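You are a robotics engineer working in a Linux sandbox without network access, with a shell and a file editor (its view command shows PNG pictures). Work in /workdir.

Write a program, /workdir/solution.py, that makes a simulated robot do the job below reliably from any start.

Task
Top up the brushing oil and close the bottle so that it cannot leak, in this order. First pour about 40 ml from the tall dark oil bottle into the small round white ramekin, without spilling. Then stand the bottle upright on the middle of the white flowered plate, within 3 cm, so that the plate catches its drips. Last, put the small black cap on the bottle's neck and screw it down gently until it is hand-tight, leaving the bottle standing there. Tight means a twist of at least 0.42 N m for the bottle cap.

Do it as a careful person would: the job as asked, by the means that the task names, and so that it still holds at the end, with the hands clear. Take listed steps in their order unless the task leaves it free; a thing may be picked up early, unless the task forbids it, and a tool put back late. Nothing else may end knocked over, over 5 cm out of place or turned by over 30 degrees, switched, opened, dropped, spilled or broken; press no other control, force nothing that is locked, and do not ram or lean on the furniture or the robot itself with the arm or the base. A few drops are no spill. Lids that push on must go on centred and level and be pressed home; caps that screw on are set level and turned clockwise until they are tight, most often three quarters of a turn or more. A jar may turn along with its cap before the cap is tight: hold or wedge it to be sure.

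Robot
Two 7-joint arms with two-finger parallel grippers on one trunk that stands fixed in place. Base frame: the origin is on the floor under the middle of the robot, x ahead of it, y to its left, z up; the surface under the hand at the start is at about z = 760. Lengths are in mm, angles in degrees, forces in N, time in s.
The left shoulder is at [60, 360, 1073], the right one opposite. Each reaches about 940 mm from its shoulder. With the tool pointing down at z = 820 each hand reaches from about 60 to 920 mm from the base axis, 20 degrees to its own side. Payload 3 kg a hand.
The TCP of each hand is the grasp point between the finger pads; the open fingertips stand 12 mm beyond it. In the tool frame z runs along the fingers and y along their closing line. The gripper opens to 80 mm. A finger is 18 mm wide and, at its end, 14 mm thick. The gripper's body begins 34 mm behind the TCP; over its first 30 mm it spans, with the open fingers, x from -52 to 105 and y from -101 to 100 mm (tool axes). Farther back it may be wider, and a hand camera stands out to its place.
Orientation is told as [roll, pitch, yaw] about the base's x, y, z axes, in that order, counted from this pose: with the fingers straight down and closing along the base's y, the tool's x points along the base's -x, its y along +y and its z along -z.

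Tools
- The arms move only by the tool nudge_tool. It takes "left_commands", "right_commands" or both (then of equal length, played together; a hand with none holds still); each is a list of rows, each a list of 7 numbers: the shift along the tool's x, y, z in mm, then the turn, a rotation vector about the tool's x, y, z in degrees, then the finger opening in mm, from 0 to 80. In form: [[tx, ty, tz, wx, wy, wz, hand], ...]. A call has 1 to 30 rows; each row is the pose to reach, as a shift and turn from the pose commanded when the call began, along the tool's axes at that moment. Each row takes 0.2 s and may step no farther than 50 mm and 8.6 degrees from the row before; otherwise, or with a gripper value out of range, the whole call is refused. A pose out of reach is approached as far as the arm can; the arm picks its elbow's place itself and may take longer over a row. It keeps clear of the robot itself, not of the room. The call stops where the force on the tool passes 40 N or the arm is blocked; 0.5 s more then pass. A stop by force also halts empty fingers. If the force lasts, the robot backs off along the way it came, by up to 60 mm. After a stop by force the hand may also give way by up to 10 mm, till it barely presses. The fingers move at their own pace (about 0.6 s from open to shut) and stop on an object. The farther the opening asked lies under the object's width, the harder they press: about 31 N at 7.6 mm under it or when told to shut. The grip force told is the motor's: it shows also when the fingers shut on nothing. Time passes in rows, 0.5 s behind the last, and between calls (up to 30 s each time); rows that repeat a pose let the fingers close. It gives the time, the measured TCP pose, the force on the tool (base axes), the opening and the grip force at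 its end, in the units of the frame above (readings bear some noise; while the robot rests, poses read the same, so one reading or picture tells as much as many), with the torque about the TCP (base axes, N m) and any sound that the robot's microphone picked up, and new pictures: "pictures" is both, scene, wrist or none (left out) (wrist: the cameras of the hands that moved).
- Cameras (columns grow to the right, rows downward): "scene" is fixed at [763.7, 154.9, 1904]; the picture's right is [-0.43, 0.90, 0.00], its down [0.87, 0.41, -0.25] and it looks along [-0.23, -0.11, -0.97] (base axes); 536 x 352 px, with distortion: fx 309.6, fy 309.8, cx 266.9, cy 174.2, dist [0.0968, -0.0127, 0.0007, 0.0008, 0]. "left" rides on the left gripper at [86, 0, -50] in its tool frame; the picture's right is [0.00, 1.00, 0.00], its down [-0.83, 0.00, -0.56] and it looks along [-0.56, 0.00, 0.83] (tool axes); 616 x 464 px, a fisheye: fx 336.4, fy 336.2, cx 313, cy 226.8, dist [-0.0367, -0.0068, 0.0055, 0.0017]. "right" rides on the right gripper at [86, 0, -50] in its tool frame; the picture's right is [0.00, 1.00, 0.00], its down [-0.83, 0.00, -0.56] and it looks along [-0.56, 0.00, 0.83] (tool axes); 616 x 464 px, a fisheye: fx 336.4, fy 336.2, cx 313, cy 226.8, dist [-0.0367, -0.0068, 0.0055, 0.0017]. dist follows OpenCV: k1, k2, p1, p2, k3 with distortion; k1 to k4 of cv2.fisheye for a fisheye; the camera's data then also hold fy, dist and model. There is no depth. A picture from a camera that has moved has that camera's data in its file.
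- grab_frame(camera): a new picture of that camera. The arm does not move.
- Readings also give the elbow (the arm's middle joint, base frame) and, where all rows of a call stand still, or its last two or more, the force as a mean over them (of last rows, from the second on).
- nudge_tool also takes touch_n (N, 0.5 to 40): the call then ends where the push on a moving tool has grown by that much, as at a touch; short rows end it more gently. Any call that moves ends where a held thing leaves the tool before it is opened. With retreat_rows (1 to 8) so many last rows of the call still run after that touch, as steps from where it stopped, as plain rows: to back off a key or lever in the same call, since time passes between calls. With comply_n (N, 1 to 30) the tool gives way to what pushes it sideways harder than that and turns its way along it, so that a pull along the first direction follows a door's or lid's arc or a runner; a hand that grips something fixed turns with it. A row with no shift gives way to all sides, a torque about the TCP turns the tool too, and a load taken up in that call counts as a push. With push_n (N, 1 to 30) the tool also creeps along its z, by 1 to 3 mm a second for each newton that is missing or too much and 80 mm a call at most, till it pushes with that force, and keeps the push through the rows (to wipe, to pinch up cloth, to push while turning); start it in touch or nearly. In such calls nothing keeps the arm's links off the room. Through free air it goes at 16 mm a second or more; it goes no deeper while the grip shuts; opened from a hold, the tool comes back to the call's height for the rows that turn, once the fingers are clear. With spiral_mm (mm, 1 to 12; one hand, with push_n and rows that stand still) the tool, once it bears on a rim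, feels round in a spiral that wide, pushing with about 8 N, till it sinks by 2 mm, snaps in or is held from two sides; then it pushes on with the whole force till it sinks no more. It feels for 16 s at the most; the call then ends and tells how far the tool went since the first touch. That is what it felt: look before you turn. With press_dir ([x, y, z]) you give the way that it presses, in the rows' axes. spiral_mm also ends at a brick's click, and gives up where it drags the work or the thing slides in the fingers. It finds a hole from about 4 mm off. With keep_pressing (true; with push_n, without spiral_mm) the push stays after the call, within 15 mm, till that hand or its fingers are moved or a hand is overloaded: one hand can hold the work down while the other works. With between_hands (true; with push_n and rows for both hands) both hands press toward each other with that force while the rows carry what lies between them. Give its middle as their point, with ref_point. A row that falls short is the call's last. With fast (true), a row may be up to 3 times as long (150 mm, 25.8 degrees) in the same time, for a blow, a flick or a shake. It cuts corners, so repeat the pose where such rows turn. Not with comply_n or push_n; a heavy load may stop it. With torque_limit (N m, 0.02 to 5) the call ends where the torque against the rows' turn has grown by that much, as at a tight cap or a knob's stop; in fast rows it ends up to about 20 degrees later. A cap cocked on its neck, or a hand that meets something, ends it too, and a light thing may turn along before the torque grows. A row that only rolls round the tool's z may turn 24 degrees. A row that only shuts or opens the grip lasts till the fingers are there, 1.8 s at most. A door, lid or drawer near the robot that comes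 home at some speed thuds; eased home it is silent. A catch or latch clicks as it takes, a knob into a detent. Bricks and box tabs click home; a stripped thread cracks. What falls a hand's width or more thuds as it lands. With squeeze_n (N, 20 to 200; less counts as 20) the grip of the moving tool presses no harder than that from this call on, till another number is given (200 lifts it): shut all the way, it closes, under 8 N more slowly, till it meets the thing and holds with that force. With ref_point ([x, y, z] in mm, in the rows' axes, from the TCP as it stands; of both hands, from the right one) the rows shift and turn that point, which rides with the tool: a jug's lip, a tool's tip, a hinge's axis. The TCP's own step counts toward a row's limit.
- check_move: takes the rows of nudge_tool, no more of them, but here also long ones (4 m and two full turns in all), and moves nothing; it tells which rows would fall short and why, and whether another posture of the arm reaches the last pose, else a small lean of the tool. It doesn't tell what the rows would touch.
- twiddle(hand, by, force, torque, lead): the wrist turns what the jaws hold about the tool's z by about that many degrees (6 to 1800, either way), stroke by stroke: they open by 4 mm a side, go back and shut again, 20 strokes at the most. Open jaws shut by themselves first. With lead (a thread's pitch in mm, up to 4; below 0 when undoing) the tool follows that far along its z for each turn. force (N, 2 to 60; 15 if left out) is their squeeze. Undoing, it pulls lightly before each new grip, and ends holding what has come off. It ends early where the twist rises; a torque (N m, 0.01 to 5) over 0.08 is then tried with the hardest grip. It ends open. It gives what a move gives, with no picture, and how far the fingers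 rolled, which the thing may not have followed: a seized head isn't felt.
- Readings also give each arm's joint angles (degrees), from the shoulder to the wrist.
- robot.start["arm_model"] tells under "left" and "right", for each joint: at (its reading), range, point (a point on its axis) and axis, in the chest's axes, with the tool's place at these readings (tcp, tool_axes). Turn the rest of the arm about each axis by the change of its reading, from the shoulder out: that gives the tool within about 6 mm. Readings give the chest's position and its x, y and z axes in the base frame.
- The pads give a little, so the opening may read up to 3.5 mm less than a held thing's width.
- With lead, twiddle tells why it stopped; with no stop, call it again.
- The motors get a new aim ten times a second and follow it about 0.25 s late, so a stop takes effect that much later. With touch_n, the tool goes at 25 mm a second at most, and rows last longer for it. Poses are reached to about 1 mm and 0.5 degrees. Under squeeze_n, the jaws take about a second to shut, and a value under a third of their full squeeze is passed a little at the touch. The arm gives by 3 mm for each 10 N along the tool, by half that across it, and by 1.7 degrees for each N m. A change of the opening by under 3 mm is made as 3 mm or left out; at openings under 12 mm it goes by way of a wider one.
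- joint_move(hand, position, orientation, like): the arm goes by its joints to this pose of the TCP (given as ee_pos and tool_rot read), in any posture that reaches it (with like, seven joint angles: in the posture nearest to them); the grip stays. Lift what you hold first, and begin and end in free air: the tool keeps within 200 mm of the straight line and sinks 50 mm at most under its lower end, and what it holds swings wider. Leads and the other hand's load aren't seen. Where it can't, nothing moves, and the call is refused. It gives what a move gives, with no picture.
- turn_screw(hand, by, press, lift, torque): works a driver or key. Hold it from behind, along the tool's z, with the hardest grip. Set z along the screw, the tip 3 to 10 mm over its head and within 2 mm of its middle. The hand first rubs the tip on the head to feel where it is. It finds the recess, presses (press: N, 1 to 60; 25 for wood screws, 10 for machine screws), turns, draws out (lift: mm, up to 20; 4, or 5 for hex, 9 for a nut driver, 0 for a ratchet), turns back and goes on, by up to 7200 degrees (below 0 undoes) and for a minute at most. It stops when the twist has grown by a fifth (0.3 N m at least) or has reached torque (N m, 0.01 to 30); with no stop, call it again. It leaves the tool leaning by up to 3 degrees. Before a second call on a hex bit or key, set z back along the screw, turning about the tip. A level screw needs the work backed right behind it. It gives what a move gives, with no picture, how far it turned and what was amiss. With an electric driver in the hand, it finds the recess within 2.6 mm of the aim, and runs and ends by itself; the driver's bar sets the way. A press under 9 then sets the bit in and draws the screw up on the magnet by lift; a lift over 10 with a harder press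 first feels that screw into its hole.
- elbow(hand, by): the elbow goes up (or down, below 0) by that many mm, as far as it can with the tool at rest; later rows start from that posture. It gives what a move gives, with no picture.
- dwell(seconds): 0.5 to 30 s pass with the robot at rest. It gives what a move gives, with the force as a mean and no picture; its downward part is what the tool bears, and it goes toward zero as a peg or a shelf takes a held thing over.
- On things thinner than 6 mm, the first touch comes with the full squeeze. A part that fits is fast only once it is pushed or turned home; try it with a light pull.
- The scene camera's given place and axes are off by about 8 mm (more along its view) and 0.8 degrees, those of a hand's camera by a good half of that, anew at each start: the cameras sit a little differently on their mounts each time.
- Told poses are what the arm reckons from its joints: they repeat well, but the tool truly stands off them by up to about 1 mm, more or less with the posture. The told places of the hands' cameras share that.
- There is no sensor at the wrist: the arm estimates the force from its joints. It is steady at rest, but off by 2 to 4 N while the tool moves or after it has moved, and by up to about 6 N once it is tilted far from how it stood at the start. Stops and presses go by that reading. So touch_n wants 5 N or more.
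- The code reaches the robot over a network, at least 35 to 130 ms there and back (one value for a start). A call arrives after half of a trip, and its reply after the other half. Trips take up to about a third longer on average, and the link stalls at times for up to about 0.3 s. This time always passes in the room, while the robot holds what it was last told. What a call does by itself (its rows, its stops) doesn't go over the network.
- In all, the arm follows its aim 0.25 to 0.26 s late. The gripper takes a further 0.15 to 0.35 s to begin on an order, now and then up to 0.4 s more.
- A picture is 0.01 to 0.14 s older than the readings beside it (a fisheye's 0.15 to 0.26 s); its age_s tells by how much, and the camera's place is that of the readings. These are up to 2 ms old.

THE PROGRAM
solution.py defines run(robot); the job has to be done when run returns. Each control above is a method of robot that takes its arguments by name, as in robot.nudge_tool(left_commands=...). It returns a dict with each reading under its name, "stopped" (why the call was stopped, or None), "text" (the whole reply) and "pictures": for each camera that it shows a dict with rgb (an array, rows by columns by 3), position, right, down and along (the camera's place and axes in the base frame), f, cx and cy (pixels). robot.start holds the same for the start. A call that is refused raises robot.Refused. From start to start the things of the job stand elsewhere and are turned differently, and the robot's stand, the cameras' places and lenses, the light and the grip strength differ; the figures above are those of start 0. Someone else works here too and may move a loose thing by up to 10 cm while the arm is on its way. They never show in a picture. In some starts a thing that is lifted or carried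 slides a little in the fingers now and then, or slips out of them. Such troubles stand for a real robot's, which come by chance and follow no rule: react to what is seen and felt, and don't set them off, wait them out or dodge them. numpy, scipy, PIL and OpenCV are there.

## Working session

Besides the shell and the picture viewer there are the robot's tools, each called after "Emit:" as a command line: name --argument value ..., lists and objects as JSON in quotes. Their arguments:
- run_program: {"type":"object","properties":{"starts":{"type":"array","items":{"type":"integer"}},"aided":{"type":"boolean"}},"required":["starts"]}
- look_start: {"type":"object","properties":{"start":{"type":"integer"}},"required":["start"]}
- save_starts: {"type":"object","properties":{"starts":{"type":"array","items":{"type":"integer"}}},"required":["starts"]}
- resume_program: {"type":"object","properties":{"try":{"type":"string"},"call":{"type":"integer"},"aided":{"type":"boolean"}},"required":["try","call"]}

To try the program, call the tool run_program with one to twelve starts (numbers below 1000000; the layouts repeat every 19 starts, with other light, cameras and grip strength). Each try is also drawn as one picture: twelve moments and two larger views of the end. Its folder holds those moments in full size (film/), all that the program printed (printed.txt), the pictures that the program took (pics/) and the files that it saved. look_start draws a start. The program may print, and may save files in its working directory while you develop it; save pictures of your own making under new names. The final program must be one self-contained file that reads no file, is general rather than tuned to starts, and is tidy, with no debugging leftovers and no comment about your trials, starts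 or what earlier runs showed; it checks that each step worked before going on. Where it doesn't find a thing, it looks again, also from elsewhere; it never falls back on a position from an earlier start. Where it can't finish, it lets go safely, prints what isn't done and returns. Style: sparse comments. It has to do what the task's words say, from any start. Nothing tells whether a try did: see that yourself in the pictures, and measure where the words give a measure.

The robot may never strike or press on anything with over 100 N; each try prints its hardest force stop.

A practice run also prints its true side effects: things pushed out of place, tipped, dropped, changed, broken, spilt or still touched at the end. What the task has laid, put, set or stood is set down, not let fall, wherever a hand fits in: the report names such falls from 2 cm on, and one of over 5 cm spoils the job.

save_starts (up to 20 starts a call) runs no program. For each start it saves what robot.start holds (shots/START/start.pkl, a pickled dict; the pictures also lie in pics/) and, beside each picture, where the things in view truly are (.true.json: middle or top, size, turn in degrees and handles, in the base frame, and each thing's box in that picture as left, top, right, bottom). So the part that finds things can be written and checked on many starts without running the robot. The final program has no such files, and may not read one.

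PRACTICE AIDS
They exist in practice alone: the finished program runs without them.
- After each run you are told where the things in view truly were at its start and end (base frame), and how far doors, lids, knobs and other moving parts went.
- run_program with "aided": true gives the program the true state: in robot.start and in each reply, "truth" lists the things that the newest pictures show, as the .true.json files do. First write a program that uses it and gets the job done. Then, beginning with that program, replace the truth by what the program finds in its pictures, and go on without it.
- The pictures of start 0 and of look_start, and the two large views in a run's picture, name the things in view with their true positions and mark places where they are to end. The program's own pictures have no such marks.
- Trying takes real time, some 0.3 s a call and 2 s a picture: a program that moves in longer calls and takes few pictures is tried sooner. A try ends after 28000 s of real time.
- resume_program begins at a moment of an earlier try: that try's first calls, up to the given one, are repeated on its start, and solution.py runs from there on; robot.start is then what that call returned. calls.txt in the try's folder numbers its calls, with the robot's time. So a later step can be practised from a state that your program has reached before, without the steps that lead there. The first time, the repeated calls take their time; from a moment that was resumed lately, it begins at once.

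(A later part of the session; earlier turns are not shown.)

```bash
cd /workdir && cat src/d_arm.py src/e_rig.py
```

```text
# ---------------------------------------------------------------- arms and free space

HAND_BALLS = np.array([(0, 0, z, 47) for z in (-245, -200, -155, -115)]
                      + [(0, y, -66, 35) for y in (-72, -36, 0, 36, 72)]
                      + [(-28, 0, -68, 28), (55, 0, -80, 22), (98, 0, -67, 34)], float)
FINGER_BALLS = np.array([(0, side * y, z, 15) for side in (-1, 1) for y, z in ((46, 0), (56, -24))], float)


class Arm:
    """Kinematics for many postures at once. Like the robot, solve() takes the least joint motion."""

    def __init__(self, start, hand):
        model = start["arm_model"][hand]
        chest, axes = np.array(start["chest position"]), np.array(start["chest axes"])
        self.at = np.array(model["at"])
        self.low, self.high = np.array(model["range"]).T
        self.points = np.array(model["point"]) @ axes + chest
        self.axes = unit(np.array(model["axis"]) @ axes)
        self.tcp = np.array(model["tcp"]) @ axes + chest
        self.R = Rotation.from_matrix((np.array(model["tool_axes"]) @ axes).T).as_matrix()
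        self.skew = np.cross(np.eye(3), self.axes[:, None])
        self.shoulder, self.mirror = self.points[0], -1 if hand == "left" else 1

    def forward(self, q):
        angles = np.radians(np.atleast_2d(q) - self.at)[..., None, None]
        R, t = np.tile(np.eye(3), (len(angles), 1, 1)), 0.0
        points, axes = np.empty((2, len(angles), 7, 3))
        for i, K in enumerate(self.skew):
            points[:, i], axes[:, i] = R @ self.points[i] + t, R @ self.axes[i]
            R = R @ (np.eye(3) + np.sin(angles[:, i]) * K + (1 - np.cos(angles[:, i])) * (K @ K))
            t = points[:, i] - R @ self.points[i]
        return R @ self.tcp + t, R @ self.R, points, axes

    def solve(self, q, p, R, steps=3):
        q = np.atleast_2d(q).astype(float)
        for step in range(steps + 1):
            now_p, now_R, points, axes = self.forward(q)
            error = np.c_[p - now_p, 300 * Rotation.from_matrix(R @ now_R.transpose(0, 2, 1)).as_rotvec()]
            if step == steps:
                return q, norm(error)
            J = np.concatenate([np.cross(axes, now_p[:, None] - points), 300 * axes], 2)
            move = (J @ np.linalg.solve(J.transpose(0, 2, 1) @ J + 100 * np.eye(6), error[..., None]))[..., 0]
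            move *= 0.4 / np.maximum(abs(move).max(1, keepdims=True), 0.4)
            q = np.clip(q + np.degrees(move), self.low, self.high)

    def postures(self, p, R, now, tries):
        """Distinct ways to reach the poses with the shoulder forward, and which pose each one reaches."""
        low, high = self.low.copy(), self.high.copy()
        low[:3], high[:3] = (-90, -30, -80), (90, 80, 80)
        seeds = np.random.default_rng(0).uniform(low, high, (len(p), tries, 7))
        seeds[:, :2] = now, self.at
        which = np.repeat(np.arange(len(p)), tries)
        q, error = self.solve(seeds.reshape(-1, 7), p[which], R[which], 35)
        good = (error < 1) & (abs(q[:, 0]) < 125) & (abs(q[:, 2]) < 125)
        q, which = q[good], which[good]
        distinct = np.unique(np.c_[which, np.round(q / 12)], axis=0, return_index=True)[1]
        return q[distinct], which[distinct]

    def margin(self, q):
        """Degrees left before a joint's end, a straight elbow or a wrist folded onto the forearm."""
        return np.min([np.minimum(q - self.low, self.high - q).min(1), q[:, 3] - 30, 160 - q[:, 5]], axis=0)

    def balls(self, q, carried=FINGER_BALLS):
        """Balls (x, y, z, radius) that cover the arm, the hand and what it carries."""
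        p, R, points, axes = self.forward(q)
        elbow, wrist = points[:, 3], points[:, 4]
        fore = axes[:, 4] * np.sign((axes[:, 4] * (wrist - elbow)).sum(1, keepdims=True))
        links = [(points[:, 2] + k * (points[:, 1] - points[:, 2]), 68) for k in (0.2, 0.5)]
        links += [(elbow + k * axes[:, 3], 62) for k in (-50, 50)]
        links += [(wrist - back * fore + self.mirror * aside * axes[:, 5], radius) for back, aside, radius in
                  ((330, 0, 62), (260, 0, 62), (200, 20, 62), (140, 75, 45), (80, 85, 45), (0, 72, 62), (0, 0, 52))]
        on_tool = np.r_[HAND_BALLS, carried]
        centres = np.concatenate([np.stack([c for c, _ in links], 1), p[:, None] + on_tool[:, :3] @ R.transpose(0, 2, 1)], 1)
        radii = np.r_[[r for _, r in links], on_tool[:, 3]]
        return np.dstack([centres, np.broadcast_to(radii, centres.shape[:2])])


def gap_between(balls, others):
    gaps = (cdist(balls[..., :3].reshape(-1, 3), others[:, :3]) - others[:, 3]).min(1, initial=999.0)
    return (gaps.reshape(balls.shape[:2]) - balls[..., 3]).min(1)


class Clutter:
    """What stands on the table: posts (radius, height) for the things found, and for all else
    a height map carved out of what the views show as bare wood."""

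    POSTS = {"bottle": [(36, 238), (16, 311)], "ramekin": [(45, 46)], "plate": [(95, 18)], "cap": [(17, 18)],
             "mill": [(28, 160), (17, 170), (7, 180)]}
    SPACING = np.array([10.0, 10.0, 5.0])
    DISH_HEIGHT, UNSEEN_HEIGHT = 90.0, 350.0

    def __init__(self, views, places):
        self.places = places
        cells = grid(self.SPACING[0], TABLE)
        self.corner, self.levels = cells[0, 0], np.arange(10, self.DISH_HEIGHT + 1, 10)
        self.voxels = cells[:, :, None] + self.levels[:, None] * UP
        self.bare = np.zeros(self.voxels.shape[:3], bool)
        for name, p in places.items():
            self.bare[norm(cells[..., :2] - p[:2]) < self.POSTS[name][0][0] + 14] = True
        self.carve(views)

    def carve(self, views):
        for view in views:
            red, green, blue = cv2.blur(view.rgb, (3, 3)).transpose(2, 0, 1)
            wood = (green < 0.72 * red) & (blue < 0.62 * red) & (red > 45)
            values, clear = view.look_up(cv2.erode(wood.astype(np.float32), np.ones((5, 5))), self.voxels)
            self.bare |= clear & (values > 0.6)
        self.heights = (~self.bare * self.levels).max(2)
        self.heights[:, 0] = self.UNSEEN_HEIGHT
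        free = np.arange(0, 500, self.SPACING[2]) > self.heights[..., None]
        self.distance = ndimage.distance_transform_edt(free, sampling=self.SPACING)

    def gap(self, balls, skip=()):
        index = np.moveaxis((balls[..., :3] - self.corner) / self.SPACING, -1, 0)
        distance = ndimage.map_coordinates(self.distance, index, order=1, mode="nearest")
        for name, p in self.places.items():
            if name not in skip:
                aside = norm(balls[..., :2] - p[:2])
                for radius, height in self.POSTS[name]:
                    above = balls[..., 2] - TABLE - height
                    distance = np.minimum(distance, np.hypot(np.maximum(aside - radius, 0), np.maximum(above, 0)))
        return (distance - balls[..., 3]).min(-1)


# ---------------------------------------------------------------- planning and moving

class Hold:
    """How a tool sits on a thing. A thing's state is its place and its (azimuth, tilt, spin)."""

    def __init__(self, offset, R, shape=NO_BALLS, fingers=FINGER_BALLS):
        self.offset, self.R, self.shape, self.fingers = np.array(offset, float), R, shape, fingers
        self.balls = np.r_[fingers, np.c_[(shape[:, :3] - offset) @ R, shape[:, 3]]]

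    def tool(self, states):
        states = np.asarray(states, float)
        R = Rotation.from_euler("ZYZ", states[..., 3:], degrees=True).as_matrix()
        return states[..., :3] + R @ self.offset, R @ self.R

    def thing(self, p, R):
        return p - R @ self.R.T @ self.offset, R @ self.R.T

    def state(self, p, R):
        place, axes = self.thing(p, R)
        if axes[2, 2] > 0.996:
            return np.r_[place, bearing(axes[:, 0]), 0, 0]
        return np.r_[place, Rotation.from_matrix(axes).as_euler("ZYZ", degrees=True)]

    def refitted(self, p, R, place, axes):
        """The same hold, with the tool at (p, R) and the thing at (place, axes)."""
        return Hold((p - place) @ axes, axes.T @ R, self.shape, self.fingers)


# A leg's routes(state) lists (waypoint states, price), each with the same number of waypoints.
Leg = namedtuple("Leg", "routes hold skip others", defaults=((), NO_BALLS))
Plan = namedtuple("Plan", "cost joints state routes paths")
HOPELESS = 1000.0


class Rig:
    def __init__(self, robot):
        self.robot, self.now, self.clutter = robot, robot.start, None
        self.arms = {hand: Arm(robot.start, hand) for hand in HANDS}
        self.aims = {hand: self.pose(hand) for hand in HANDS}
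        self.openings = dict.fromkeys(HANDS, 80.0)
        self.random = np.random.default_rng(0)
        self.mounts = {hand: np.zeros(6) for hand in HANDS}
        self.first_views = {hand: self.look(hand) for hand in HANDS}
        columns = [(*arm.shoulder[:2], arm.shoulder[2] + z, 92) for arm in self.arms.values() for z in (-300, -200, -100, 0)]
        self.body = np.array(columns + [(-90, 0, z, 70) for z in range(800, 1600, 100)])

    def pose(self, hand):
        return tool_pose(self.now, hand)

    def joints(self, hand):
        return np.array(self.now[f"{hand}_joint angles"], float)

    def width(self, hand):
        return self.now[f"{hand}_gripper_width"]

    def balls(self, hand, carried=FINGER_BALLS):
        return self.arms[hand].balls(self.joints(hand), carried)[0]

    def look(self, hand):
        picture = self.robot.grab_frame(camera=hand)["pictures"][hand]
        return View(hand, picture, self.mounts[hand], self.now, self.balls(OTHER[hand]))

    def strain(self, hand, q, carried=FINGER_BALLS, others=NO_BALLS, skip=()):
        """Near 0 for a posture with room all round, 1 where it touches something or a joint's end."""
        balls = self.arms[hand].balls(q, carried)
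        gaps = [self.clutter.gap(balls, skip), gap_between(balls[:, 5:], self.body),
                gap_between(balls, others) - 8, 2 * self.arms[hand].margin(q) - 2]
        return np.exp(-np.maximum(gaps, -80) / 12).sum(0)

    def follow(self, hand, q, routes, leg):
        """Predicts the joints along many routes at once, and rates each route."""
        steps = np.diff(routes, axis=1)
        counts = np.maximum(norm(steps[..., :3]) / 50, norm(steps[..., 3:]) / 15).max(0).astype(int) + 1
        path, worst, total = [q], np.zeros(len(q)), np.zeros(len(q))
        for i, count in enumerate(counts):
            for share in np.arange(1, count + 1) / count:
                live, q = np.flatnonzero(worst < 1.6), q.copy()
                if len(live):
                    q[live], error = self.arms[hand].solve(q[live], *leg.hold.tool(routes[live, i] + share * steps[live, i]))
                    strain = self.strain(hand, q[live], leg.hold.balls, leg.others, leg.skip) + (error / 4) ** 2
                    worst[live] = np.maximum(worst[live], strain)
                    total[live] += strain / counts.sum() + 2e-5 * norm(q[live] - path[-1][live]) ** 2
                path.append(q)
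        return np.where(worst < 1.6, worst + total, HOPELESS), np.stack(path, 1)

    def plan(self, hand, starts, legs, keep=8):
        """The best chain of routes from any of the starts (price, joints, state), or None."""
        plans = [Plan(price, q, state, (), ()) for price, q, state in starts]
        for leg in legs:
            options = [(plan, np.array(route), price) for plan in plans for route, price in leg.routes(plan.state)]
            if not options:
                return None
            costs, paths = self.follow(hand, np.array([o[0].joints for o in options]), np.array([o[1] for o in options]), leg)
            plans = [Plan(plan.cost + price + cost, path[-1], route[-1], (*plan.routes, route), (*plan.paths, path))
                     for (plan, route, price), cost, path in zip(options, costs, paths) if cost < HOPELESS]
            plans = sorted(plans, key=lambda plan: plan.cost)[:keep]
        return plans[0] if plans else None

    def starts(self, hand, states, hold, tries):
        q, which = self.arms[hand].postures(*hold.tool(states), self.joints(hand), tries)
        return list(zip(0.0005 * norm(q - self.joints(hand)), q, np.array(states)[which]))

    def way_to(self, hand, goal, others):
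        """Joint waypoints through free air, or None. Two sets of random postures lead out from the two ends."""
        arm, now, rng = self.arms[hand], self.joints(hand), self.random
        limit = max(0.6, self.strain(hand, np.array([now, goal]), others=others).max() ** 0.4 + 0.02)

        def rate(a, b):
            strains = np.array([self.strain(hand, a + k * (b - a), others=others) for k in np.linspace(0.08, 1, 12)]) ** 0.4
            return norm(b - a) * (0.2 + strains.mean(0) + strains.max(0)) / 100 + HOPELESS * (strains.max(0) > limit)

        if rate(now, goal[None])[0] < 0.004 * norm(goal - now):
            return [goal]
        vias, costs = [], []
        for end in (now, goal):
            shares = rng.uniform(0, 1, (3, 150, 1))
            q = end + shares[0] ** 2 * (arm.at - end) + shares[1] * ((now + goal) / 2 - end)
            q = np.clip(q + 45 * shares[2] * rng.normal(0, 1, q.shape), arm.low, arm.high)
            cost = rate(end, q)
            free = np.argsort(cost)[:max((cost < HOPELESS).sum(), 1)]
            chosen = rng.choice(free, 400)
            vias.append(q[chosen])
            costs.append(cost[chosen])
        costs = sum(costs) + rate(*vias)
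        return [vias[0][np.argmin(costs)], vias[1][np.argmin(costs)], goal] if costs.min() < HOPELESS else None

    def travel(self, hand, way):
        """Goes by the joints, in pieces short enough to keep to the planned way."""
        for goal in way:
            first = self.joints(hand)
            count = int(np.ceil(abs(goal - first).max() / 35))
            for q in np.linspace(first, goal, count + 1)[1:]:
                p, R = (x[0] for x in self.arms[hand].forward(q)[:2])
                with warnings.catch_warnings():
                    warnings.simplefilter("ignore")
                    angles = Rotation.from_matrix(R @ downward().T).as_euler("xyz", degrees=True)
                stopped = self.call("joint_move", hand, position=p.tolist(), orientation=angles.tolist(), like=q.tolist())
                if stopped:
                    raise Halted(f"the {hand} arm was stopped: {stopped}")

    def reach(self, hand, goals, others):
        """Goes to the first of the postures to which a free way is found."""
        for goal in np.repeat(goals, 2, axis=0):
            if way := self.way_to(hand, goal, others):
                return self.travel(hand, way)
        raise Unfinished(f"the {hand} arm found no free way")

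    def call(self, control, hand, **arguments):
        self.order(control, hand=hand, **arguments)
        self.aims[hand] = self.pose(hand)
        return self.now["stopped"]

    def order(self, control, **arguments):
        try:
            self.now = getattr(self.robot, control)(**arguments)
        except self.robot.Refused as refusal:
            raise Halted(f"a move was refused: {refusal}") from None

    def glide(self, hand, poses, step=30.0, swing=6.0, rest=2, opening=None, **options):
        """Goes in straight lines through the poses. With options, it tells why it stopped early."""
        if opening is not None:
            self.openings[hand] = float(opening)
        (p0, R0), queue, length = self.aims[hand], [], 0.0
        for p, R in poses:
            rotvec = to_rotvec(R0.T @ R)
            count = int(max(norm(p - p0) / step, norm(rotvec) / swing)) + 1
            queue += [(p0 + k * (p - p0), R0 @ from_rotvec(k * rotvec)) for k in np.arange(1, count + 1) / count]
            p0, R0, length = p, R, length + norm(p - p0)
        queue += queue[-1:] * rest
        for first in range(0, len(queue), 30):
            p0, R0 = self.aims[hand]
            part = queue[first:first + 30]
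            rows = [np.r_[(p - p0) @ R0, to_rotvec(R0.T @ R), self.openings[hand]].tolist() for p, R in part]
            self.order("nudge_tool", **{f"{hand}_commands": rows}, **options)
            self.aims[hand] = part[-1]
            short = norm(self.pose(hand)[0] - part[-1][0]) > 8 and "push_n" not in options
            if stopped := self.now["stopped"] or short and "it fell short":
                break
        if stopped or length > 100 or "push_n" in options:
            self.aims[hand] = self.pose(hand)
        if stopped and not options:
            raise Halted(f"the {hand} arm was stopped: {stopped}")
        return stopped

    def shift(self, hand, by, **options):
        p, R = self.aims[hand]
        return self.glide(hand, [(p + by, R)], **options)

    def grip(self, hand, opening):
        self.shift(hand, 0.0, opening=opening, rest=3)

    def carry(self, hand, hold, route, **options):
        states = [route[0]]
        for a, b in zip(route, route[1:]):
            states.extend(np.linspace(a, b, int(norm((b - a)[3:]) / 11) + 2)[1:])
        return self.glide(hand, zip(*hold.tool(states)), **options)

    def watch(self, hand, points, sights, standing_in_way, coming=NO_BALLS, blockers=NO_BALLS):
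        """Brings a hand's camera to see the points along one of the sights (azimuth, zenith, distance, price)."""
        poses, prices = [], []
        for (azimuth, zenith, distance, price), roll in itertools.product(sights, range(0, 360, 45)):
            sight = turn("z", azimuth) @ turn("y", 180 - zenith)
            eye, camera = points.mean(0) - distance * sight[:, 2], sight @ turn("z", roll) @ turn("x", -10)
            R = camera @ Rotation.from_matrix(LENS_AXES).as_matrix().T
            if R[2, 2] < -0.3:
                seen = self.first_views[hand].shows((points - eye) @ camera) & ~blocked(eye, points, blockers)
                poses.append((eye - R @ LENS, R))
                prices.append(price + 3 * (1 - seen.mean()))
        q, which = self.arms[hand].postures(*map(np.array, zip(*poses)), self.joints(hand), 4)
        self.settle(hand, q, np.array(prices)[which], standing_in_way, coming)

    def settle(self, hand, q, prices, standing_in_way, coming):
        """Takes the best of the postures that keep clear of what is coming."""
        strain = self.strain(hand, q, others=np.r_[standing_in_way, coming]) ** 0.4 if len(q) else np.zeros(0)
        costs = prices + 2 * strain + 0.001 * norm(q - self.joints(hand))
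        self.reach(hand, [q[i] for i in np.argsort(costs) if strain[i] < 0.7][:8], standing_in_way)

    def park(self, hand, standing_in_way, coming=NO_BALLS):
        swings = np.array([(-out, -back, 0, 0, 0, 0, 0) for out in range(0, 70, 15) for back in (0, 15, 30)])
        self.settle(hand, self.arms[hand].at + swings, norm(swings) / 500, standing_in_way, coming)
```

```bash
cd /workdir && cat src/f_routes.py && sed -n 1,300p src/g_job.py
```

```text
# ---------------------------------------------------------------- holds and routes

# The bottle's state is that of its middle, the cap's that of its foot.
MIDDLE = BOTTLE_HEIGHT / 2
BOTTLE_BALLS = np.array([(0, 0, z - MIDDLE, 36 if z < 230 else 17) for z in (25, 70, 115, 160, 205, 258, 292)])
KNUCKLE_BALLS = np.array([(0, y, -26, 12) for y in (-44, 44)], float)
BOTTLE_LIFT, CAP_LIFT, OVER_NECK, SEAT_DEPTH = 125.0, 200.0, 50.0, 10.0
POUR_TILTS, SAFE_TILT = np.array([66.0, 74.0, 82.0, 90.0, 98.0]), 48.0
FIRST_TURN = 100.0


def at_bottle(height, lean=6.0, shape=NO_BALLS):
    return Hold((-4, 0, height - MIDDLE), turn("y", lean) @ sideways(0), shape)


def at_cap(lean):
    return Hold((0, 0, 15 + abs(lean) / 12), downward(0, lean), fingers=KNUCKLE_BALLS)


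# A low grip is near the balance point. The steadying one is as high as leaves room for the cap.
CARRY_HOLDS = [(at_bottle(134), 0.0), (at_bottle(147), 0.7)]
STEADY = at_bottle(188, 0)


def upright(p, heading):
    return np.r_[p, heading, 0, 0]


def raised(state, by, back=0.0):
    return state + np.r_[by * UP - back * toward(state[3]), 0, 0, 0]


def turned(state, by):
    return state + np.array([0, 0, 0, by, 0, 0])


def single(*moves):
    """One route only: moves (up, back) from where it begins."""
    return lambda state: [([state] + [raised(state, *move) for move in moves], 0.0)]


def approach(state):
    """From above the bottle's top, down beside it, and in."""
    return [raised(state, up, back) for up, back in ((240, 130), (80, 130), (15, 80), (0, 45), (0, 0))]


def pour_states(clutter, azimuth, spin):
    """The mouth stays just short of the ramekin's middle, as low as the bottle's body allows."""
    axes = Rotation.from_euler("ZY", [(azimuth, tilt) for tilt in POUR_TILTS], degrees=True).apply(UP)
    mouths = clutter.places["ramekin"] - 9 * toward(azimuth) + (RIM_HEIGHT + np.arange(40, 260, 4.0))[:, None] * UP
    middles = mouths[:, None] - MIDDLE * axes
    balls = middles[:, :, None] + BOTTLE_BALLS[:, 2:3] * axes[:, None]
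    radii = np.broadcast_to(BOTTLE_BALLS[:, 3:], (*balls.shape[:-1], 1))
    lowest = np.argmax(clutter.gap(np.concatenate([balls, radii], -1), ["bottle"]) > 18, axis=0)
    return np.array([np.r_[middles[k, i], azimuth, POUR_TILTS[i], spin] for i, k in enumerate(lowest)])


def above_ramekin(pour):
    return np.r_[at_height(pour[0], max(pour[0, 2], TABLE + BOTTLE_LIFT + 130)), pour[0, 3], SAFE_TILT, pour[0, 5]]


def crossings(state, goal):
    """Ways over the dishes to a goal, as (halfway state, whole turns added to the goal, price)."""
    for turns in range(-720, 721, 360):
        if abs((goal - state)[[3, 5]].sum() + turns) < 215:
            for tilt, up in ((SAFE_TILT / 2, 10), (SAFE_TILT - 5, 10), (SAFE_TILT / 2, 150)):
                halfway = raised((state + turned(goal, turns)) / 2, up)
                halfway[4] = tilt
                yield halfway, turns, up / 1000


def to_ramekin(clutter):
    pours = [pour_states(clutter, azimuth, spin) for azimuth in range(-180, 180, 20) for spin in (-40, 0, 40)]

    def routes(state):
        for pour in pours:
            high = (pour[-2, 2] - TABLE - RIM_HEIGHT - 40) / 40
            for halfway, turns, price in crossings(state, above_ramekin(pour)):
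                yield [state, halfway, *turned([above_ramekin(pour), *pour], turns)], price + high + abs(pour[0, 5]) / 400
    return routes


def tilt_back(clutter):
    def routes(state):
        pour = pour_states(clutter, state[3], state[5])
        yield [*pour[::-1], above_ramekin(pour)], 0.0
    return routes


def bottle_over(foot):
    def routes(state):
        for heading in range(-180, 180, 15):
            goal = upright(foot + (MIDDLE + BOTTLE_LIFT) * UP, heading)
            for halfway, turns, price in crossings(state, goal):
                yield [state, halfway, turned(goal, turns)], price
    return routes


def cap_onto(spot):
    def routes(state):
        height = TABLE + PLATE_FLOOR + BOTTLE_HEIGHT + OVER_NECK
        for change in range(-180, 181, 15):
            goal = upright(spot, state[3] + change)
            yield [state, raised(state, height - state[2]), raised(goal, height - goal[2]), goal], 0.0
    return routes


def first_turn(state):
    for back in range(-120, 241, 20):
        yield [state, turned(state, back), turned(state, back - FIRST_TURN)], abs(back) / 2000


def sights(zeniths, distances, price=lambda azimuth: 0.0):
    return [(a, z, d, price(a)) for a, z, d in itertools.product(range(0, 360, 20), zeniths, distances)]


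# ---------------------------------------------------------------- the job

PORTION_ML = 40.0
TIGHT_NM = 0.6
THREAD_LEAD = 3.6
BOTTLE_WIDTH, CAP_WIDTH, CAP_OPENING = 58.0, 32.5, 54.0
TOURS = {"left": [((520, 200, 1220), 0, 25), ((740, 270, 1200), -85, 5), ((520, 300, 1170), -35, -15)],
         "right": [((440, -330, 1220), 0, 25), ((700, -380, 1200), 75, 5), ((430, -430, 1150), 40, -15)]}
FINDERS = {"bottle": find_bottle, "plate": find_plate, "ramekin": find_ramekin, "cap": find_cap}


class Gauge:
    """Reads what was added to the ramekin off its far wall, from a camera that stands still."""

    RADIUS, HEIGHTS = 38.0, np.arange(4, 40, 0.2)

    def __init__(self, view, ramekin):
        angles = bearing(ramekin - view.place) + np.arange(-46, 47, 2.0)
        self.wall = ring(ramekin, self.RADIUS, angles)[:, None] + self.HEIGHTS[:, None] * UP
        self.level = self.HEIGHTS[np.argmax(np.median(self._rises(view), axis=0) * (self.HEIGHTS < 33))]
        self.zero = self._level(view)

    def _rises(self, view):
        blue = view.look_up(cv2.GaussianBlur(view.rgb[..., 2], (0, 0), 0.7), self.wall)[0]
        return ndimage.gaussian_filter1d(np.log(blue + 20), 3, axis=1, order=1)

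    def _level(self, view):
        rises = self._rises(view) * (abs(self.HEIGHTS - self.level - 1) < 4.5)
        levels = np.sort(np.interp([peak(rise) for rise in rises], range(len(self.HEIGHTS)), self.HEIGHTS))
        self.level = levels[len(levels) // 4:-len(levels) // 4].mean()
        return self.level

    def added(self, view):
        return (self._level(view) - self.zero) * np.pi * self.RADIUS ** 2 / 1000


class Job:
    def __init__(self, robot):
        self.rig = Rig(robot)
        self.places, self.origins, self.holds = {}, {}, {}
        self.rig.clutter = Clutter(self.rig.first_views.values(), self.places)
        self.bottle_yaw, self.poured, self.screwed = 0.0, 0.0, 0.0
        self.surveyed = self.capped = self.tight = False
        self.carrier, self.state, self.lookout = "right", None, None

    @property
    def helper(self):
        return OTHER[self.carrier]

    def steps_left(self):
        steps = [("look over the table", self.survey, self.surveyed),
                 ("pour the oil", self.pour, self.poured > PORTION_ML - 4),
                 ("stand the bottle on the plate", self.stand_on_plate, self.off_centre() < 20),
                 ("screw the cap on", self.close_bottle, self.tight)]
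        return [(name, step) for name, step, done in steps if not done]

    def off_centre(self):
        known = {"bottle", "plate"} <= self.places.keys()
        return norm((self.places["bottle"] - self.places["plate"])[:2]) if known else np.inf

    # Looking

    def survey(self):
        rig = self.rig
        seen = {hand: [rig.first_views[hand]] for hand in HANDS}
        for hand in HANDS:
            for p, yaw, pitch in TOURS[hand]:
                rig.glide(hand, [(np.array(p, float), downward(yaw, pitch))], step=45, swing=8, rest=3)
                seen[hand].append(rig.look(hand))
        views = seen["left"] + seen["right"]
        corners = {hand: agreed_corners(seen[hand]) for hand in HANDS}
        fits = []
        for _ in range(3):
            fit_mounts(rig.mounts, corners, [fit for fit in fits if fit])
            fits = [self.note(name, FINDERS[name](views)) for name in ("bottle", "plate", "ramekin")]
        self.note("cap", find_cap(views))
        self.note("mill", find_mill(views, self.places.get("bottle", np.zeros(3))))
        rig.clutter, self.surveyed = Clutter(views, self.places), True

    def note(self, name, fit):
        if fit:
            self.stands(name, fit.p, fit.R)
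        print("  note", name, fit and (fit.x, round(fit.support, 2), fit.count))
        return fit

    def stands(self, name, p, R):
        on_plate = name in ("bottle", "cap") and "plate" in self.places and norm((p - self.places["plate"])[:2]) < 60
        self.places[name] = at_height(p, TABLE + PLATE_FLOOR * on_plate)
        if name == "bottle":
            self.bottle_yaw = bearing(R[:, 0])

    def refind(self, name, views):
        if name == "bottle":
            fit = fit_bottle(views, self.places[name], self.bottle_yaw + np.array([0, -8, 8]))
            if fit.support > 0.6:
                return self.note(name, fit)
        return self.note(name, FINDERS[name](views, around(self.places[name], 130)))

    def search(self, name):
        """Looks the table over patch by patch, nearest to the thing's last place first."""
        patches = np.array([(x, y, TABLE) for x in (780, 400) for y in (150, -100, -350)])
        views = []
        for patch in patches[np.argsort(norm(patches - self.places.get(name, patches[0])))]:
            self.watch(ring(patch, 170, range(0, 360, 45)), sights([20, 40], [450, 580]))
            views.append(self.rig.look(self.helper))
            if self.note(name, FINDERS[name](views[-2:], around(patch, 260))):
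                return
        raise Unfinished(f"the {name} was not found")

    def know(self, *names):
        for name in names:
            if name not in self.places:
                self.search(name)

    def balls(self, hand):
        return self.rig.balls(hand, self.holds.get(hand, STEADY).balls)

    def swept(self, path):
        hold = self.holds.get(self.carrier, at_bottle(140, shape=BOTTLE_BALLS))
        return self.balls(self.carrier)[None] if path is None else self.rig.arms[self.carrier].balls(path, hold.balls)

    def make_way(self, path):
        self.rig.park(self.helper, self.balls(self.carrier), self.swept(path).reshape(-1, 4))

    def watch(self, points, options, path=None):
        """Brings the helper to see the points, out of the way of the carrier's coming path."""
        self.lookout, swept = (points, options, path), self.swept(path)
        blockers = swept[-1][cdist(swept[-1, :, :3], points).min(1) > swept[-1, :, 3]]
        self.rig.watch(self.helper, points, options, self.balls(self.carrier), swept.reshape(-1, 4), blockers)

    def watch_bottle(self, foot, heading, path=None):
        axis = foot + np.arange(0, BOTTLE_HEIGHT + BOTTLE_LIFT, 30.0)[:, None] * UP
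        from_the_side = sights([45, 58], [400, 480], lambda azimuth: np.cos(np.radians(azimuth - heading)) ** 2)
        self.watch(np.r_[axis, ring(foot, 100, range(0, 360, 45))], from_the_side, path)

    def observe(self, measure, view=None):
        """Measures in the helper's picture, from other sides if need be; None if it never works."""
        view = view or self.rig.look(self.helper)
        for _ in range(2):
            if result := measure(view):
                return result
            points, options, path = self.lookout
            failed = bearing(points.mean(0) - view.place)
            self.watch(points, [(a, z, d + 25, price + 3 * (abs(wrap(a - failed)) < 35)) for a, z, d, price in options], path)
            view = self.rig.look(self.helper)
        return measure(view)

    def has_moved(self, name, slack, view=None):
        before = self.places[name]
        if not self.observe(lambda view: self.refind(name, [view]), view):
            self.search(name)
            return True
        return norm(self.places[name] - before) > slack

    # Holding and letting go

    def holding(self, hand):
        return abs(self.rig.width(hand) - (BOTTLE_WIDTH if hand == self.carrier else CAP_WIDTH)) < 5

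    def lift_off(self, name, hand, hold):
        self.holds[hand], self.origins[name] = hold, self.places.pop(name)

    def release(self, hand, opening=80.0):
        self.rig.grip(hand, opening)
        self.holds.pop(hand, None)

    def set_down(self, name, hand, height, force):
        """Lowers what the hand holds until it bears on something, about that far below, and lets go."""
        stopped = self.holding(hand) and self.rig.shift(hand, -(height + 12) * UP, step=2.5, rest=0, touch_n=force)
        place, axes = self.holds[hand].thing(*self.rig.pose(hand))
        print("  set down", name, stopped and stopped[:90], place)
        self.stands(name, place, axes)
        self.release(hand, 80 if name == "bottle" else CAP_OPENING)

    def put_back(self, name, hand, routes, force):
        rig, hold, origin = self.rig, self.holds[hand], self.origins[name]
        state = hold.state(*rig.pose(hand))
        spots = (origin, self.places["plate"]) if name == "bottle" else (origin,)
        over = not state[4] and any(norm((state[:3] - spot)[:2]) < 25 for spot in spots)
        if self.holding(hand) and not over:
            plan = self.plan_from(hand, state, [Leg(routes(origin), hold, others=self.balls(OTHER[hand]))])
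            rig.carry(hand, hold, plan.routes[0][:3], step=22, swing=4.5)
        foot = hold.thing(*rig.pose(hand))[0][2] - MIDDLE * (name == "bottle")
        self.set_down(name, hand, foot - TABLE, force)

    def withdraw(self, hand):
        """Takes an empty hand out from among the things."""
        p, R = self.rig.aims[hand]
        back = -unit(at_height(R[:, 2], 0))
        if abs(R[2, 2]) < 0.3 and norm((p - self.places.get("bottle", p))[:2]) < 60:
            self.rig.glide(hand, [(p + 70 * back, R), (p + 90 * back + 60 * UP, R)], step=20)
        elif self.rig.clutter.gap(np.r_[p, 0][None, None])[0] < 60:
            self.rig.shift(hand, 90 * UP, step=20)

    def let_go(self):
        if self.helper in self.holds:
            self.put_back("cap", self.helper, cap_onto, 6)
        if self.carrier in self.holds and "bottle" not in self.places:
            self.put_back("bottle", self.carrier, bottle_over, 9)
        for hand in (self.helper, self.carrier):
            if self.rig.openings[hand] < 50:
                self.release(hand, 80 if hand == self.carrier else CAP_OPENING)
            self.withdraw(hand)

    def plan_from(self, hand, state, legs):
        """Plans the first two legs, with an eye to as many of the later ones as can be had."""
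        for count in range(max(len(legs), 2), 1, -1):
            if plan := self.rig.plan(hand, [(0.0, self.rig.joints(hand), state)], legs[:count]):
                print("  plan", count, len(legs), round(plan.cost, 2), plan.routes[0][-1])
                return plan
        raise Unfinished(f"there is no free way for the {hand} hand")

    # Taking the bottle

    def plate_legs(self, hold):
        return [Leg(bottle_over(self.places["plate"] + PLATE_FLOOR * UP), hold, ["bottle"]),
                Leg(single((-BOTTLE_LIFT, 0)), Hold(hold.offset, hold.R), ["bottle"]),
                Leg(single((0, 70), (60, 90)), STEADY, ["bottle"])]

    def pour_legs(self, hold):
        return [Leg(routes(self.rig.clutter), hold, ["bottle"]) for routes in (to_ramekin, tilt_back)] + self.plate_legs(hold)

    def grasps(self, holds, later_legs):
        """Ways to take the bottle, as (hand, hold, plan), best first; squarely on two faces if that can be had."""
        rig, options = self.rig, []
        for skew in (0, 13, -13):
            for hand, (hold, price), quarter in itertools.product(HANDS, holds, range(0, 360, 90)):
                way = approach(upright(self.places["bottle"] + MIDDLE * UP, wrap(self.bottle_yaw + quarter + skew)))
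                if abs(wrap(way[0][3] - bearing(way[0][:3] - rig.arms[hand].shoulder))) < 135:
                    legs = [Leg(lambda _: [(way, price)], hold, ["bottle"]), *later_legs(hold)]
                    if plan := rig.plan(hand, rig.starts(hand, way[:1], hold, 200), legs):
                        options.append((hand, hold, plan))
            if options:
                return sorted(options, key=lambda option: option[2].cost)
        raise Unfinished("no hand can get at the bottle")

    def take_bottle(self, choose_grasp):
        rig = self.rig
        for _ in range(5):
            hand, hold, plan = choose_grasp()
            self.carrier, planned, yaw = hand, plan.routes[0][-1], self.bottle_yaw
            print("  grasp", hand, hold.offset[2] + MIDDLE, planned, round(plan.cost, 2))
            self.watch_bottle(self.places["bottle"], planned[3], np.concatenate(plan.paths[:2]))
            rig.reach(hand, plan.paths[0][:1], self.balls(self.helper))
            behind = [plan.routes[0][0]]
            for step in range(1, 6):
                fit = self.refind("bottle", [rig.look(h) for h in (HANDS if step < 5 else [self.helper])])
                state = upright(self.places["bottle"] + MIDDLE * UP, planned[3] + wrap(self.bottle_yaw - yaw, 90))
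                if not fit or norm((state - planned)[:2]) > 9 or abs((state - planned)[3]) > 12:
                    break
                if step < 5:
                    behind.append(approach(state)[step])
                    rig.carry(hand, hold, behind[-1:], step=20, opening=80)
            else:
                rig.grip(hand, 0)
                if self.holding(hand):
                    self.holds[hand], self.state = hold, behind[-1]
                    return
                self.release(hand)
            rig.carry(hand, hold, behind[::-1])
            if not fit:
                self.has_moved("bottle", 0)
        raise Unfinished("the bottle could not be gripped")

    def pick_up_bottle(self, later_legs):
        def legs(hold):
            return [Leg(single((BOTTLE_LIFT, 0)), hold, ["bottle"]), *later_legs(Hold(hold.offset, hold.R, BOTTLE_BALLS))]

        self.know("bottle", "ramekin", "plate")
        for _ in range(5):
            self.take_bottle(lambda: self.grasps(CARRY_HOLDS, legs)[0])
            hand, hold, standing_state = self.carrier, self.holds[self.carrier], self.state
            self.lift_off("bottle", hand, Hold(hold.offset, hold.R, BOTTLE_BALLS))
            with suppress(Halted):
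                for height in (35, BOTTLE_LIFT):
                    self.move_bottle([raised(standing_state, height)], step=15)
                    if not self.check_bottle():
                        break
                else:
                    return
            self.let_go()
            self.has_moved("bottle", 0)
        raise Unfinished("the bottle kept slipping")

    def move_bottle(self, route, step=22, rest=2):
        self.rig.carry(self.carrier, self.holds[self.carrier], route, step=step, swing=4.5, rest=rest)
        self.state = np.array(route[-1])

    def check_bottle(self, view=None):
        """Takes in how far the bottle has slid and swung in the fingers, and tells whether it is held well."""
        hand = self.carrier
        pose, hold = self.rig.pose(hand), self.holds[hand]
        axes, height = hold.thing(*pose)[1], hold.offset[2] + MIDDLE

        def place(x):
            swung = axes @ turn("y", x[3])
            return pose[0] + swung @ [x[1], x[2], -x[0]], swung @ turn("z", x[4])

        def measure(view):
            fits = []
```

```bash
cd /workdir && sed -n 300,570p src/g_job.py
```

```text
            fits = []
            for slid in range(0, 70, 14):
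                fits.append(Fit(BOTTLE, [view], place, [height + slid, 4, 0, 0, 0], [15, 2, 1, 4, 3], (12, 6, 3, 2)))
                if fits[-1].support > 0.85:
                    break
            fit = max(fits, key=lambda fit: fit.support)
            print("  held", fit.x, [round(f.support, 2) for f in fits], fit.count)
            return fit if fit.support > 0.5 and fit.count > 40 else None

        fit = self.holding(hand) and self.observe(measure, view)
        if not fit:
            return False
        hold = self.holds[hand] = hold.refitted(*pose, fit.p + MIDDLE * fit.R[:, 2], fit.R @ turn("z", -fit.x[4]))
        return fit.x[0] < 158 and abs(np.degrees(np.arcsin(-hold.R[2, 2])) - 6) < 6

    # Pouring

    def pour(self):
        for _ in range(8):
            if self.poured > PORTION_ML - 4:
                return print(f"Poured {self.poured:.0f} ml.")
            if self.carrier not in self.holds:
                self.pick_up_bottle(self.pour_legs)
            plan = self.plan_from(self.carrier, self.state, self.pour_legs(self.holds[self.carrier]))
            ramekin, (azimuth, _, spin) = self.places["ramekin"], plan.routes[0][-1][3:]
            inside = ring(ramekin + 20 * UP, Gauge.RADIUS, range(0, 360, 30))
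            facing_mouth = sights([40, 50], [230, 290], lambda a: (wrap(a - azimuth - 180) ** 2 / 65 ** 2 - 1) ** 2 / 3)
            self.make_way(plan.paths[0])
            self.move_bottle(plan.routes[0][:3])
            self.watch(np.r_[inside, ring(ramekin + 80 * UP, 70, range(0, 360, 60))], facing_mouth, plan.paths[1][::-1])
            if self.has_moved("ramekin", 6):
                continue
            states = pour_states(self.rig.clutter, azimuth, spin)
            try:
                self.move_bottle(states[:1])
                self.check_bottle()
                if not self.has_moved("ramekin", 6):
                    self.trickle(states)
            finally:
                self.move_bottle([*states[POUR_TILTS < self.state[4]][::-1], above_ramekin(states)])
        raise Unfinished(f"only {self.poured:.0f} ml were poured")

    def trickle(self, states):
        """Tips the bottle bit by bit, going by the rise of the oil. Ends early if the ramekin moves."""
        rig, ramekin, before = self.rig, self.places["ramekin"], self.poured
        gauge = Gauge(rig.look(self.helper), ramekin)

        def tip(tilt, rest=0):
            self.move_bottle([[np.interp(tilt, POUR_TILTS, column) for column in states.T]], rest=rest)
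            view = rig.look(self.helper)
            rim = Fit(RIM, [view], standing(TABLE), ramekin[:2], [10, 10], (5, 3))
            in_place = rim.support > 0.45 and norm(rim.p - ramekin) < 2
            if in_place:
                self.poured = before + gauge.added(view)
            print("  tip", round(tilt, 2), rig.now["clock"], round(self.poured, 1), round(gauge.level, 2), round(rim.support, 2))
            return in_place

        tilt, readings = POUR_TILTS[0] + 2, []
        while tip(tilt):
            readings.append((rig.now["clock"], self.poured))
            (then, earlier), missing = readings[-3:][0], PORTION_ML - self.poured
            flow = (self.poured - earlier) / max(rig.now["clock"] - then, 1.0)
            if missing < 0.6 * flow:
                tip(tilt - 7, rest=10)
                return
            if self.poured - before < 1.5:
                tilt += np.interp(tilt, [72, 84], [1.8, 0.55])
            else:
                tilt += np.clip(0.12 * (np.clip(missing / 4, 2, 4) - flow), -0.5, 0.25)
            if tilt > POUR_TILTS[-1] or not self.holding(self.carrier):
                raise Unfinished(f"the bottle gave only {self.poured:.0f} ml")

    # Standing the bottle on the plate

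    def bring_to_plate(self):
        for _ in range(6):
            plan = self.plan_from(self.carrier, self.state, self.plate_legs(self.holds[self.carrier]))
            above = plan.routes[0][-1]
            self.make_way(plan.paths[0])
            self.move_bottle(plan.routes[0])
            self.watch_bottle(self.places["plate"], above[3], plan.paths[1])
            for height in (45, 12):
                view = self.rig.look(self.helper)
                self.check_bottle(view)
                if self.has_moved("plate", 8, view):
                    self.move_bottle([above])
                    break
                self.move_bottle([upright(self.places["plate"] + (PLATE_FLOOR + MIDDLE + height) * UP, above[3])], step=12)
            else:
                return self.set_down("bottle", self.carrier, height + 5, 9)
        raise Unfinished("the plate did not stay put")

    def check_standing(self):
        if not self.observe(lambda view: self.refind("bottle", [view])):
            self.places.pop("bottle")
            raise Unfinished("the bottle is not seen standing")
        print(f"The bottle stands {self.off_centre():.0f} mm from the plate's middle.")

    def stand_on_plate(self):
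        if self.carrier not in self.holds:
            self.pick_up_bottle(self.plate_legs)
        self.bring_to_plate()
        self.let_go()
        self.check_standing()

    # The cap

    def seat(self):
        return self.places["bottle"] + (BOTTLE_HEIGHT - SEAT_DEPTH) * UP

    def plan_cap(self, hand, others):
        """The best way for a hand to fetch the cap, seat it and turn it, as (cost, hold, plan)."""
        rig, options = self.rig, [(HOPELESS, None, None)]
        if self.capped:
            self.places["cap"] = self.seat()
        above = [upright(self.places["cap"] + CAP_LIFT * UP, yaw) for yaw in range(-180, 180, 10)]
        for lean in (0, 10, -10, 18, -18, 26, 34, 40):
            hold = at_cap(lean)
            legs = [Leg(single((-CAP_LIFT, 0), (0, 0)), hold, ["cap"], others),
                    Leg(cap_onto(self.seat()), hold, ["cap"], others), Leg(first_turn, at_cap(0), ["cap"], others)]
            if plan := rig.plan(hand, rig.starts(hand, above, hold, 6), legs):
                options.append((plan.cost + abs(lean) / 100, hold, plan))
        return min(options, key=lambda option: option[0])

    def steadying_grasp(self):
        """The grasp on the bottle that leaves the other hand the best way with the cap."""
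        unhindered = {hand: self.plan_cap(OTHER[hand], NO_BALLS)[0] for hand in HANDS}
        grasps = self.grasps([(STEADY, 0.0)], lambda hold: [])
        best, least = None, HOPELESS
        for hand, hold, plan in sorted(grasps, key=lambda grasp: grasp[2].cost + unhindered[grasp[0]]):
            if plan.cost + unhindered[hand] + 1 < least:
                cost = plan.cost + self.plan_cap(OTHER[hand], self.rig.arms[hand].balls(plan.joints)[0])[0]
                print("  steady option", hand, plan.state[3], round(plan.cost, 2), round(unhindered[hand], 2), round(cost, 2))
                if cost < least:
                    best, least = (hand, hold, plan), cost
        if not best:
            raise Unfinished("no hand can get at the cap")
        return best

    def spot_cap(self):
        self.know("cap")
        self.watch(ring(self.places["cap"], 90, range(0, 360, 45)), sights([15, 35, 50], [330, 430, 560]))
        view = self.rig.look(self.helper)
        self.rig.clutter.carve([view])
        self.has_moved("cap", 0, view)

    def reach_cap(self):
        """Brings the helper's open fingers round the cap. Gives the hold and the cap's state."""
        rig, hand = self.rig, self.helper
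        for _ in range(5):
            _, hold, plan = self.plan_cap(hand, self.balls(self.carrier))
            if not plan:
                raise Unfinished("the cap is out of reach")
            rig.reach(hand, plan.paths[0][:1], self.balls(self.carrier))
            above, planned = plan.routes[0][:2]
            print("  cap plan", hand, round(plan.cost, 2), hold.offset, above, plan.state)
            for height in (90, 35, 0):
                seen = self.capped or self.refind("cap", [rig.look(hand)])
                if not seen or norm(self.places["cap"] - planned[:3]) > 12:
                    break
                state = upright(self.places["cap"] + height * UP, planned[3])
                rig.carry(hand, hold, [state], step=15, opening=CAP_OPENING)
            else:
                return hold, state
            rig.carry(hand, hold, [above], step=20)
            if not seen:
                self.spot_cap()
        raise Unfinished("the cap did not stay put")

    def lift_cap(self, hold, state):
        self.rig.grip(self.helper, 0)
        self.lift_off("cap", self.helper, hold)
        self.rig.carry(self.helper, hold, [raised(state, CAP_LIFT)], step=20)
        if not self.check_cap():
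            raise Unfinished("the cap is not held well")

    def check_cap(self, view=None):
        """Takes in how the cap sits in the fingers, and tells whether it is held well."""
        hand = self.helper
        pose, hold = self.rig.pose(hand), self.holds[hand]
        foot, axes = hold.thing(*pose)
        fit = Fit(CAP, [view or self.rig.look(hand)], lambda x: (foot + axes @ x, axes), [0, 0, 0], [2, 0.3, 3], (6, 3, 2, 2))
        print("  cap held", fit.x, round(fit.support, 2), fit.count, self.rig.width(hand))
        if fit.support > 0.7:
            self.holds[hand] = hold.refitted(*pose, fit.p, axes)
        return self.holding(hand) and self.holds[hand].offset[2] < 23

    def seat_cap(self):
        """Feels the cap onto the neck and lets go, so that it settles level. Gives its state."""
        rig, hand = self.rig, self.helper
        hold, others = self.holds[hand], self.balls(self.carrier)
        legs = [Leg(cap_onto(self.seat()), hold, (), others), Leg(first_turn, at_cap(0), (), others)]
        route = self.plan_from(hand, hold.state(*rig.pose(hand)), legs).routes[0]
        rig.carry(hand, hold, route[:-1])
        for _ in range(3):
            view = rig.look(hand)
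            if not self.check_cap(view):
                break
            self.refind("bottle", [view])
            hold, neck = self.holds[hand], self.seat() + SEAT_DEPTH * UP
            rig.carry(hand, hold, [upright(neck + 8 * UP, route[-1][3])], step=10)
            rig.shift(hand, -(SEAT_DEPTH + 14) * UP, step=1.5, rest=0, touch_n=6)
            touched = hold.thing(*rig.pose(hand))[0]
            rig.shift(hand, 0.0, rest=4, push_n=8, spiral_mm=6, press_dir=(-UP @ rig.aims[hand][1]).tolist())
            foot = hold.thing(*rig.pose(hand))[0]
            print("  seat", touched - neck, foot - neck)
            if self.holding(hand) and max(neck[2], touched[2]) - foot[2] > SEAT_DEPTH / 2:
                self.release(hand, CAP_OPENING)
                self.capped, self.screwed = True, 0.0
                return upright(at_height(foot, self.seat()[2]), route[-1][3])
            rig.carry(hand, hold, route[-2:-1], step=10)
        raise Unfinished("the cap would not go onto the neck")

    def screw_cap(self, state):
        rig, hand, hold = self.rig, self.helper, at_cap(0)
        route = self.plan_from(hand, state, [Leg(first_turn, hold, (), self.balls(self.carrier))]).routes[0]
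        rig.carry(hand, hold, route[:2], swing=8)
        rig.look(hand)
        rig.grip(hand, 0)
        if not self.holding(hand):
            self.capped = False
            raise Unfinished("the cap is not on the neck")
        before = rig.pose(hand)
        stopped = rig.carry(hand, hold, route[1:], swing=8, push_n=6, torque_limit=0.35)
        self.screwed += to_rotvec(before[1].T @ rig.pose(hand)[1])[2]
        print("  first", stopped, self.screwed, rig.pose(hand)[0] - before[0], rig.now[f"{hand}_contact_force"])
        stopped = rig.call("twiddle", hand, by=720, force=25, torque=TIGHT_NM, lead=THREAD_LEAD)
        rig.openings[hand] = CAP_OPENING
        print("  twiddle", stopped, {k: v for k, v in rig.now.items() if not k.startswith(("left_", "right_", "text", "chest", "truth"))})
        print("  sank", rig.pose(hand)[0] - before[0])
        rig.look(hand)
        self.tight = True

    def close_bottle(self):
        if not self.capped:
            self.spot_cap()
        self.take_bottle(self.steadying_grasp)
        self.has_moved("plate", 0)
        if self.off_centre() > 20:
            raise Unfinished("the bottle is off the plate's middle")
        hold, state = self.reach_cap()
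        if not self.capped:
            self.lift_cap(hold, state)
            state = self.seat_cap()
        self.screw_cap(state)
        self.let_go()
        self.watch_bottle(self.places["bottle"], self.state[3])
        self.check_standing()

    def step_back(self):
        with suppress(Unfinished):
            self.let_go()
        for hand in (self.helper, self.carrier):
            with suppress(Unfinished):
                if hand not in self.holds:
                    self.rig.park(hand, self.balls(OTHER[hand]))


def run(robot):
    job = Job(robot)
    for _ in range(10):
        if not job.steps_left():
            break
        name, step = job.steps_left()[0]
        try:
            step()
        except Unfinished as setback:
            print(f"Setback in the step '{name}': {setback}.")
            job.step_back()
    job.step_back()
    print(f"Not done: {'; '.join(name for name, _ in job.steps_left())}." if job.steps_left() else "Done.")
```

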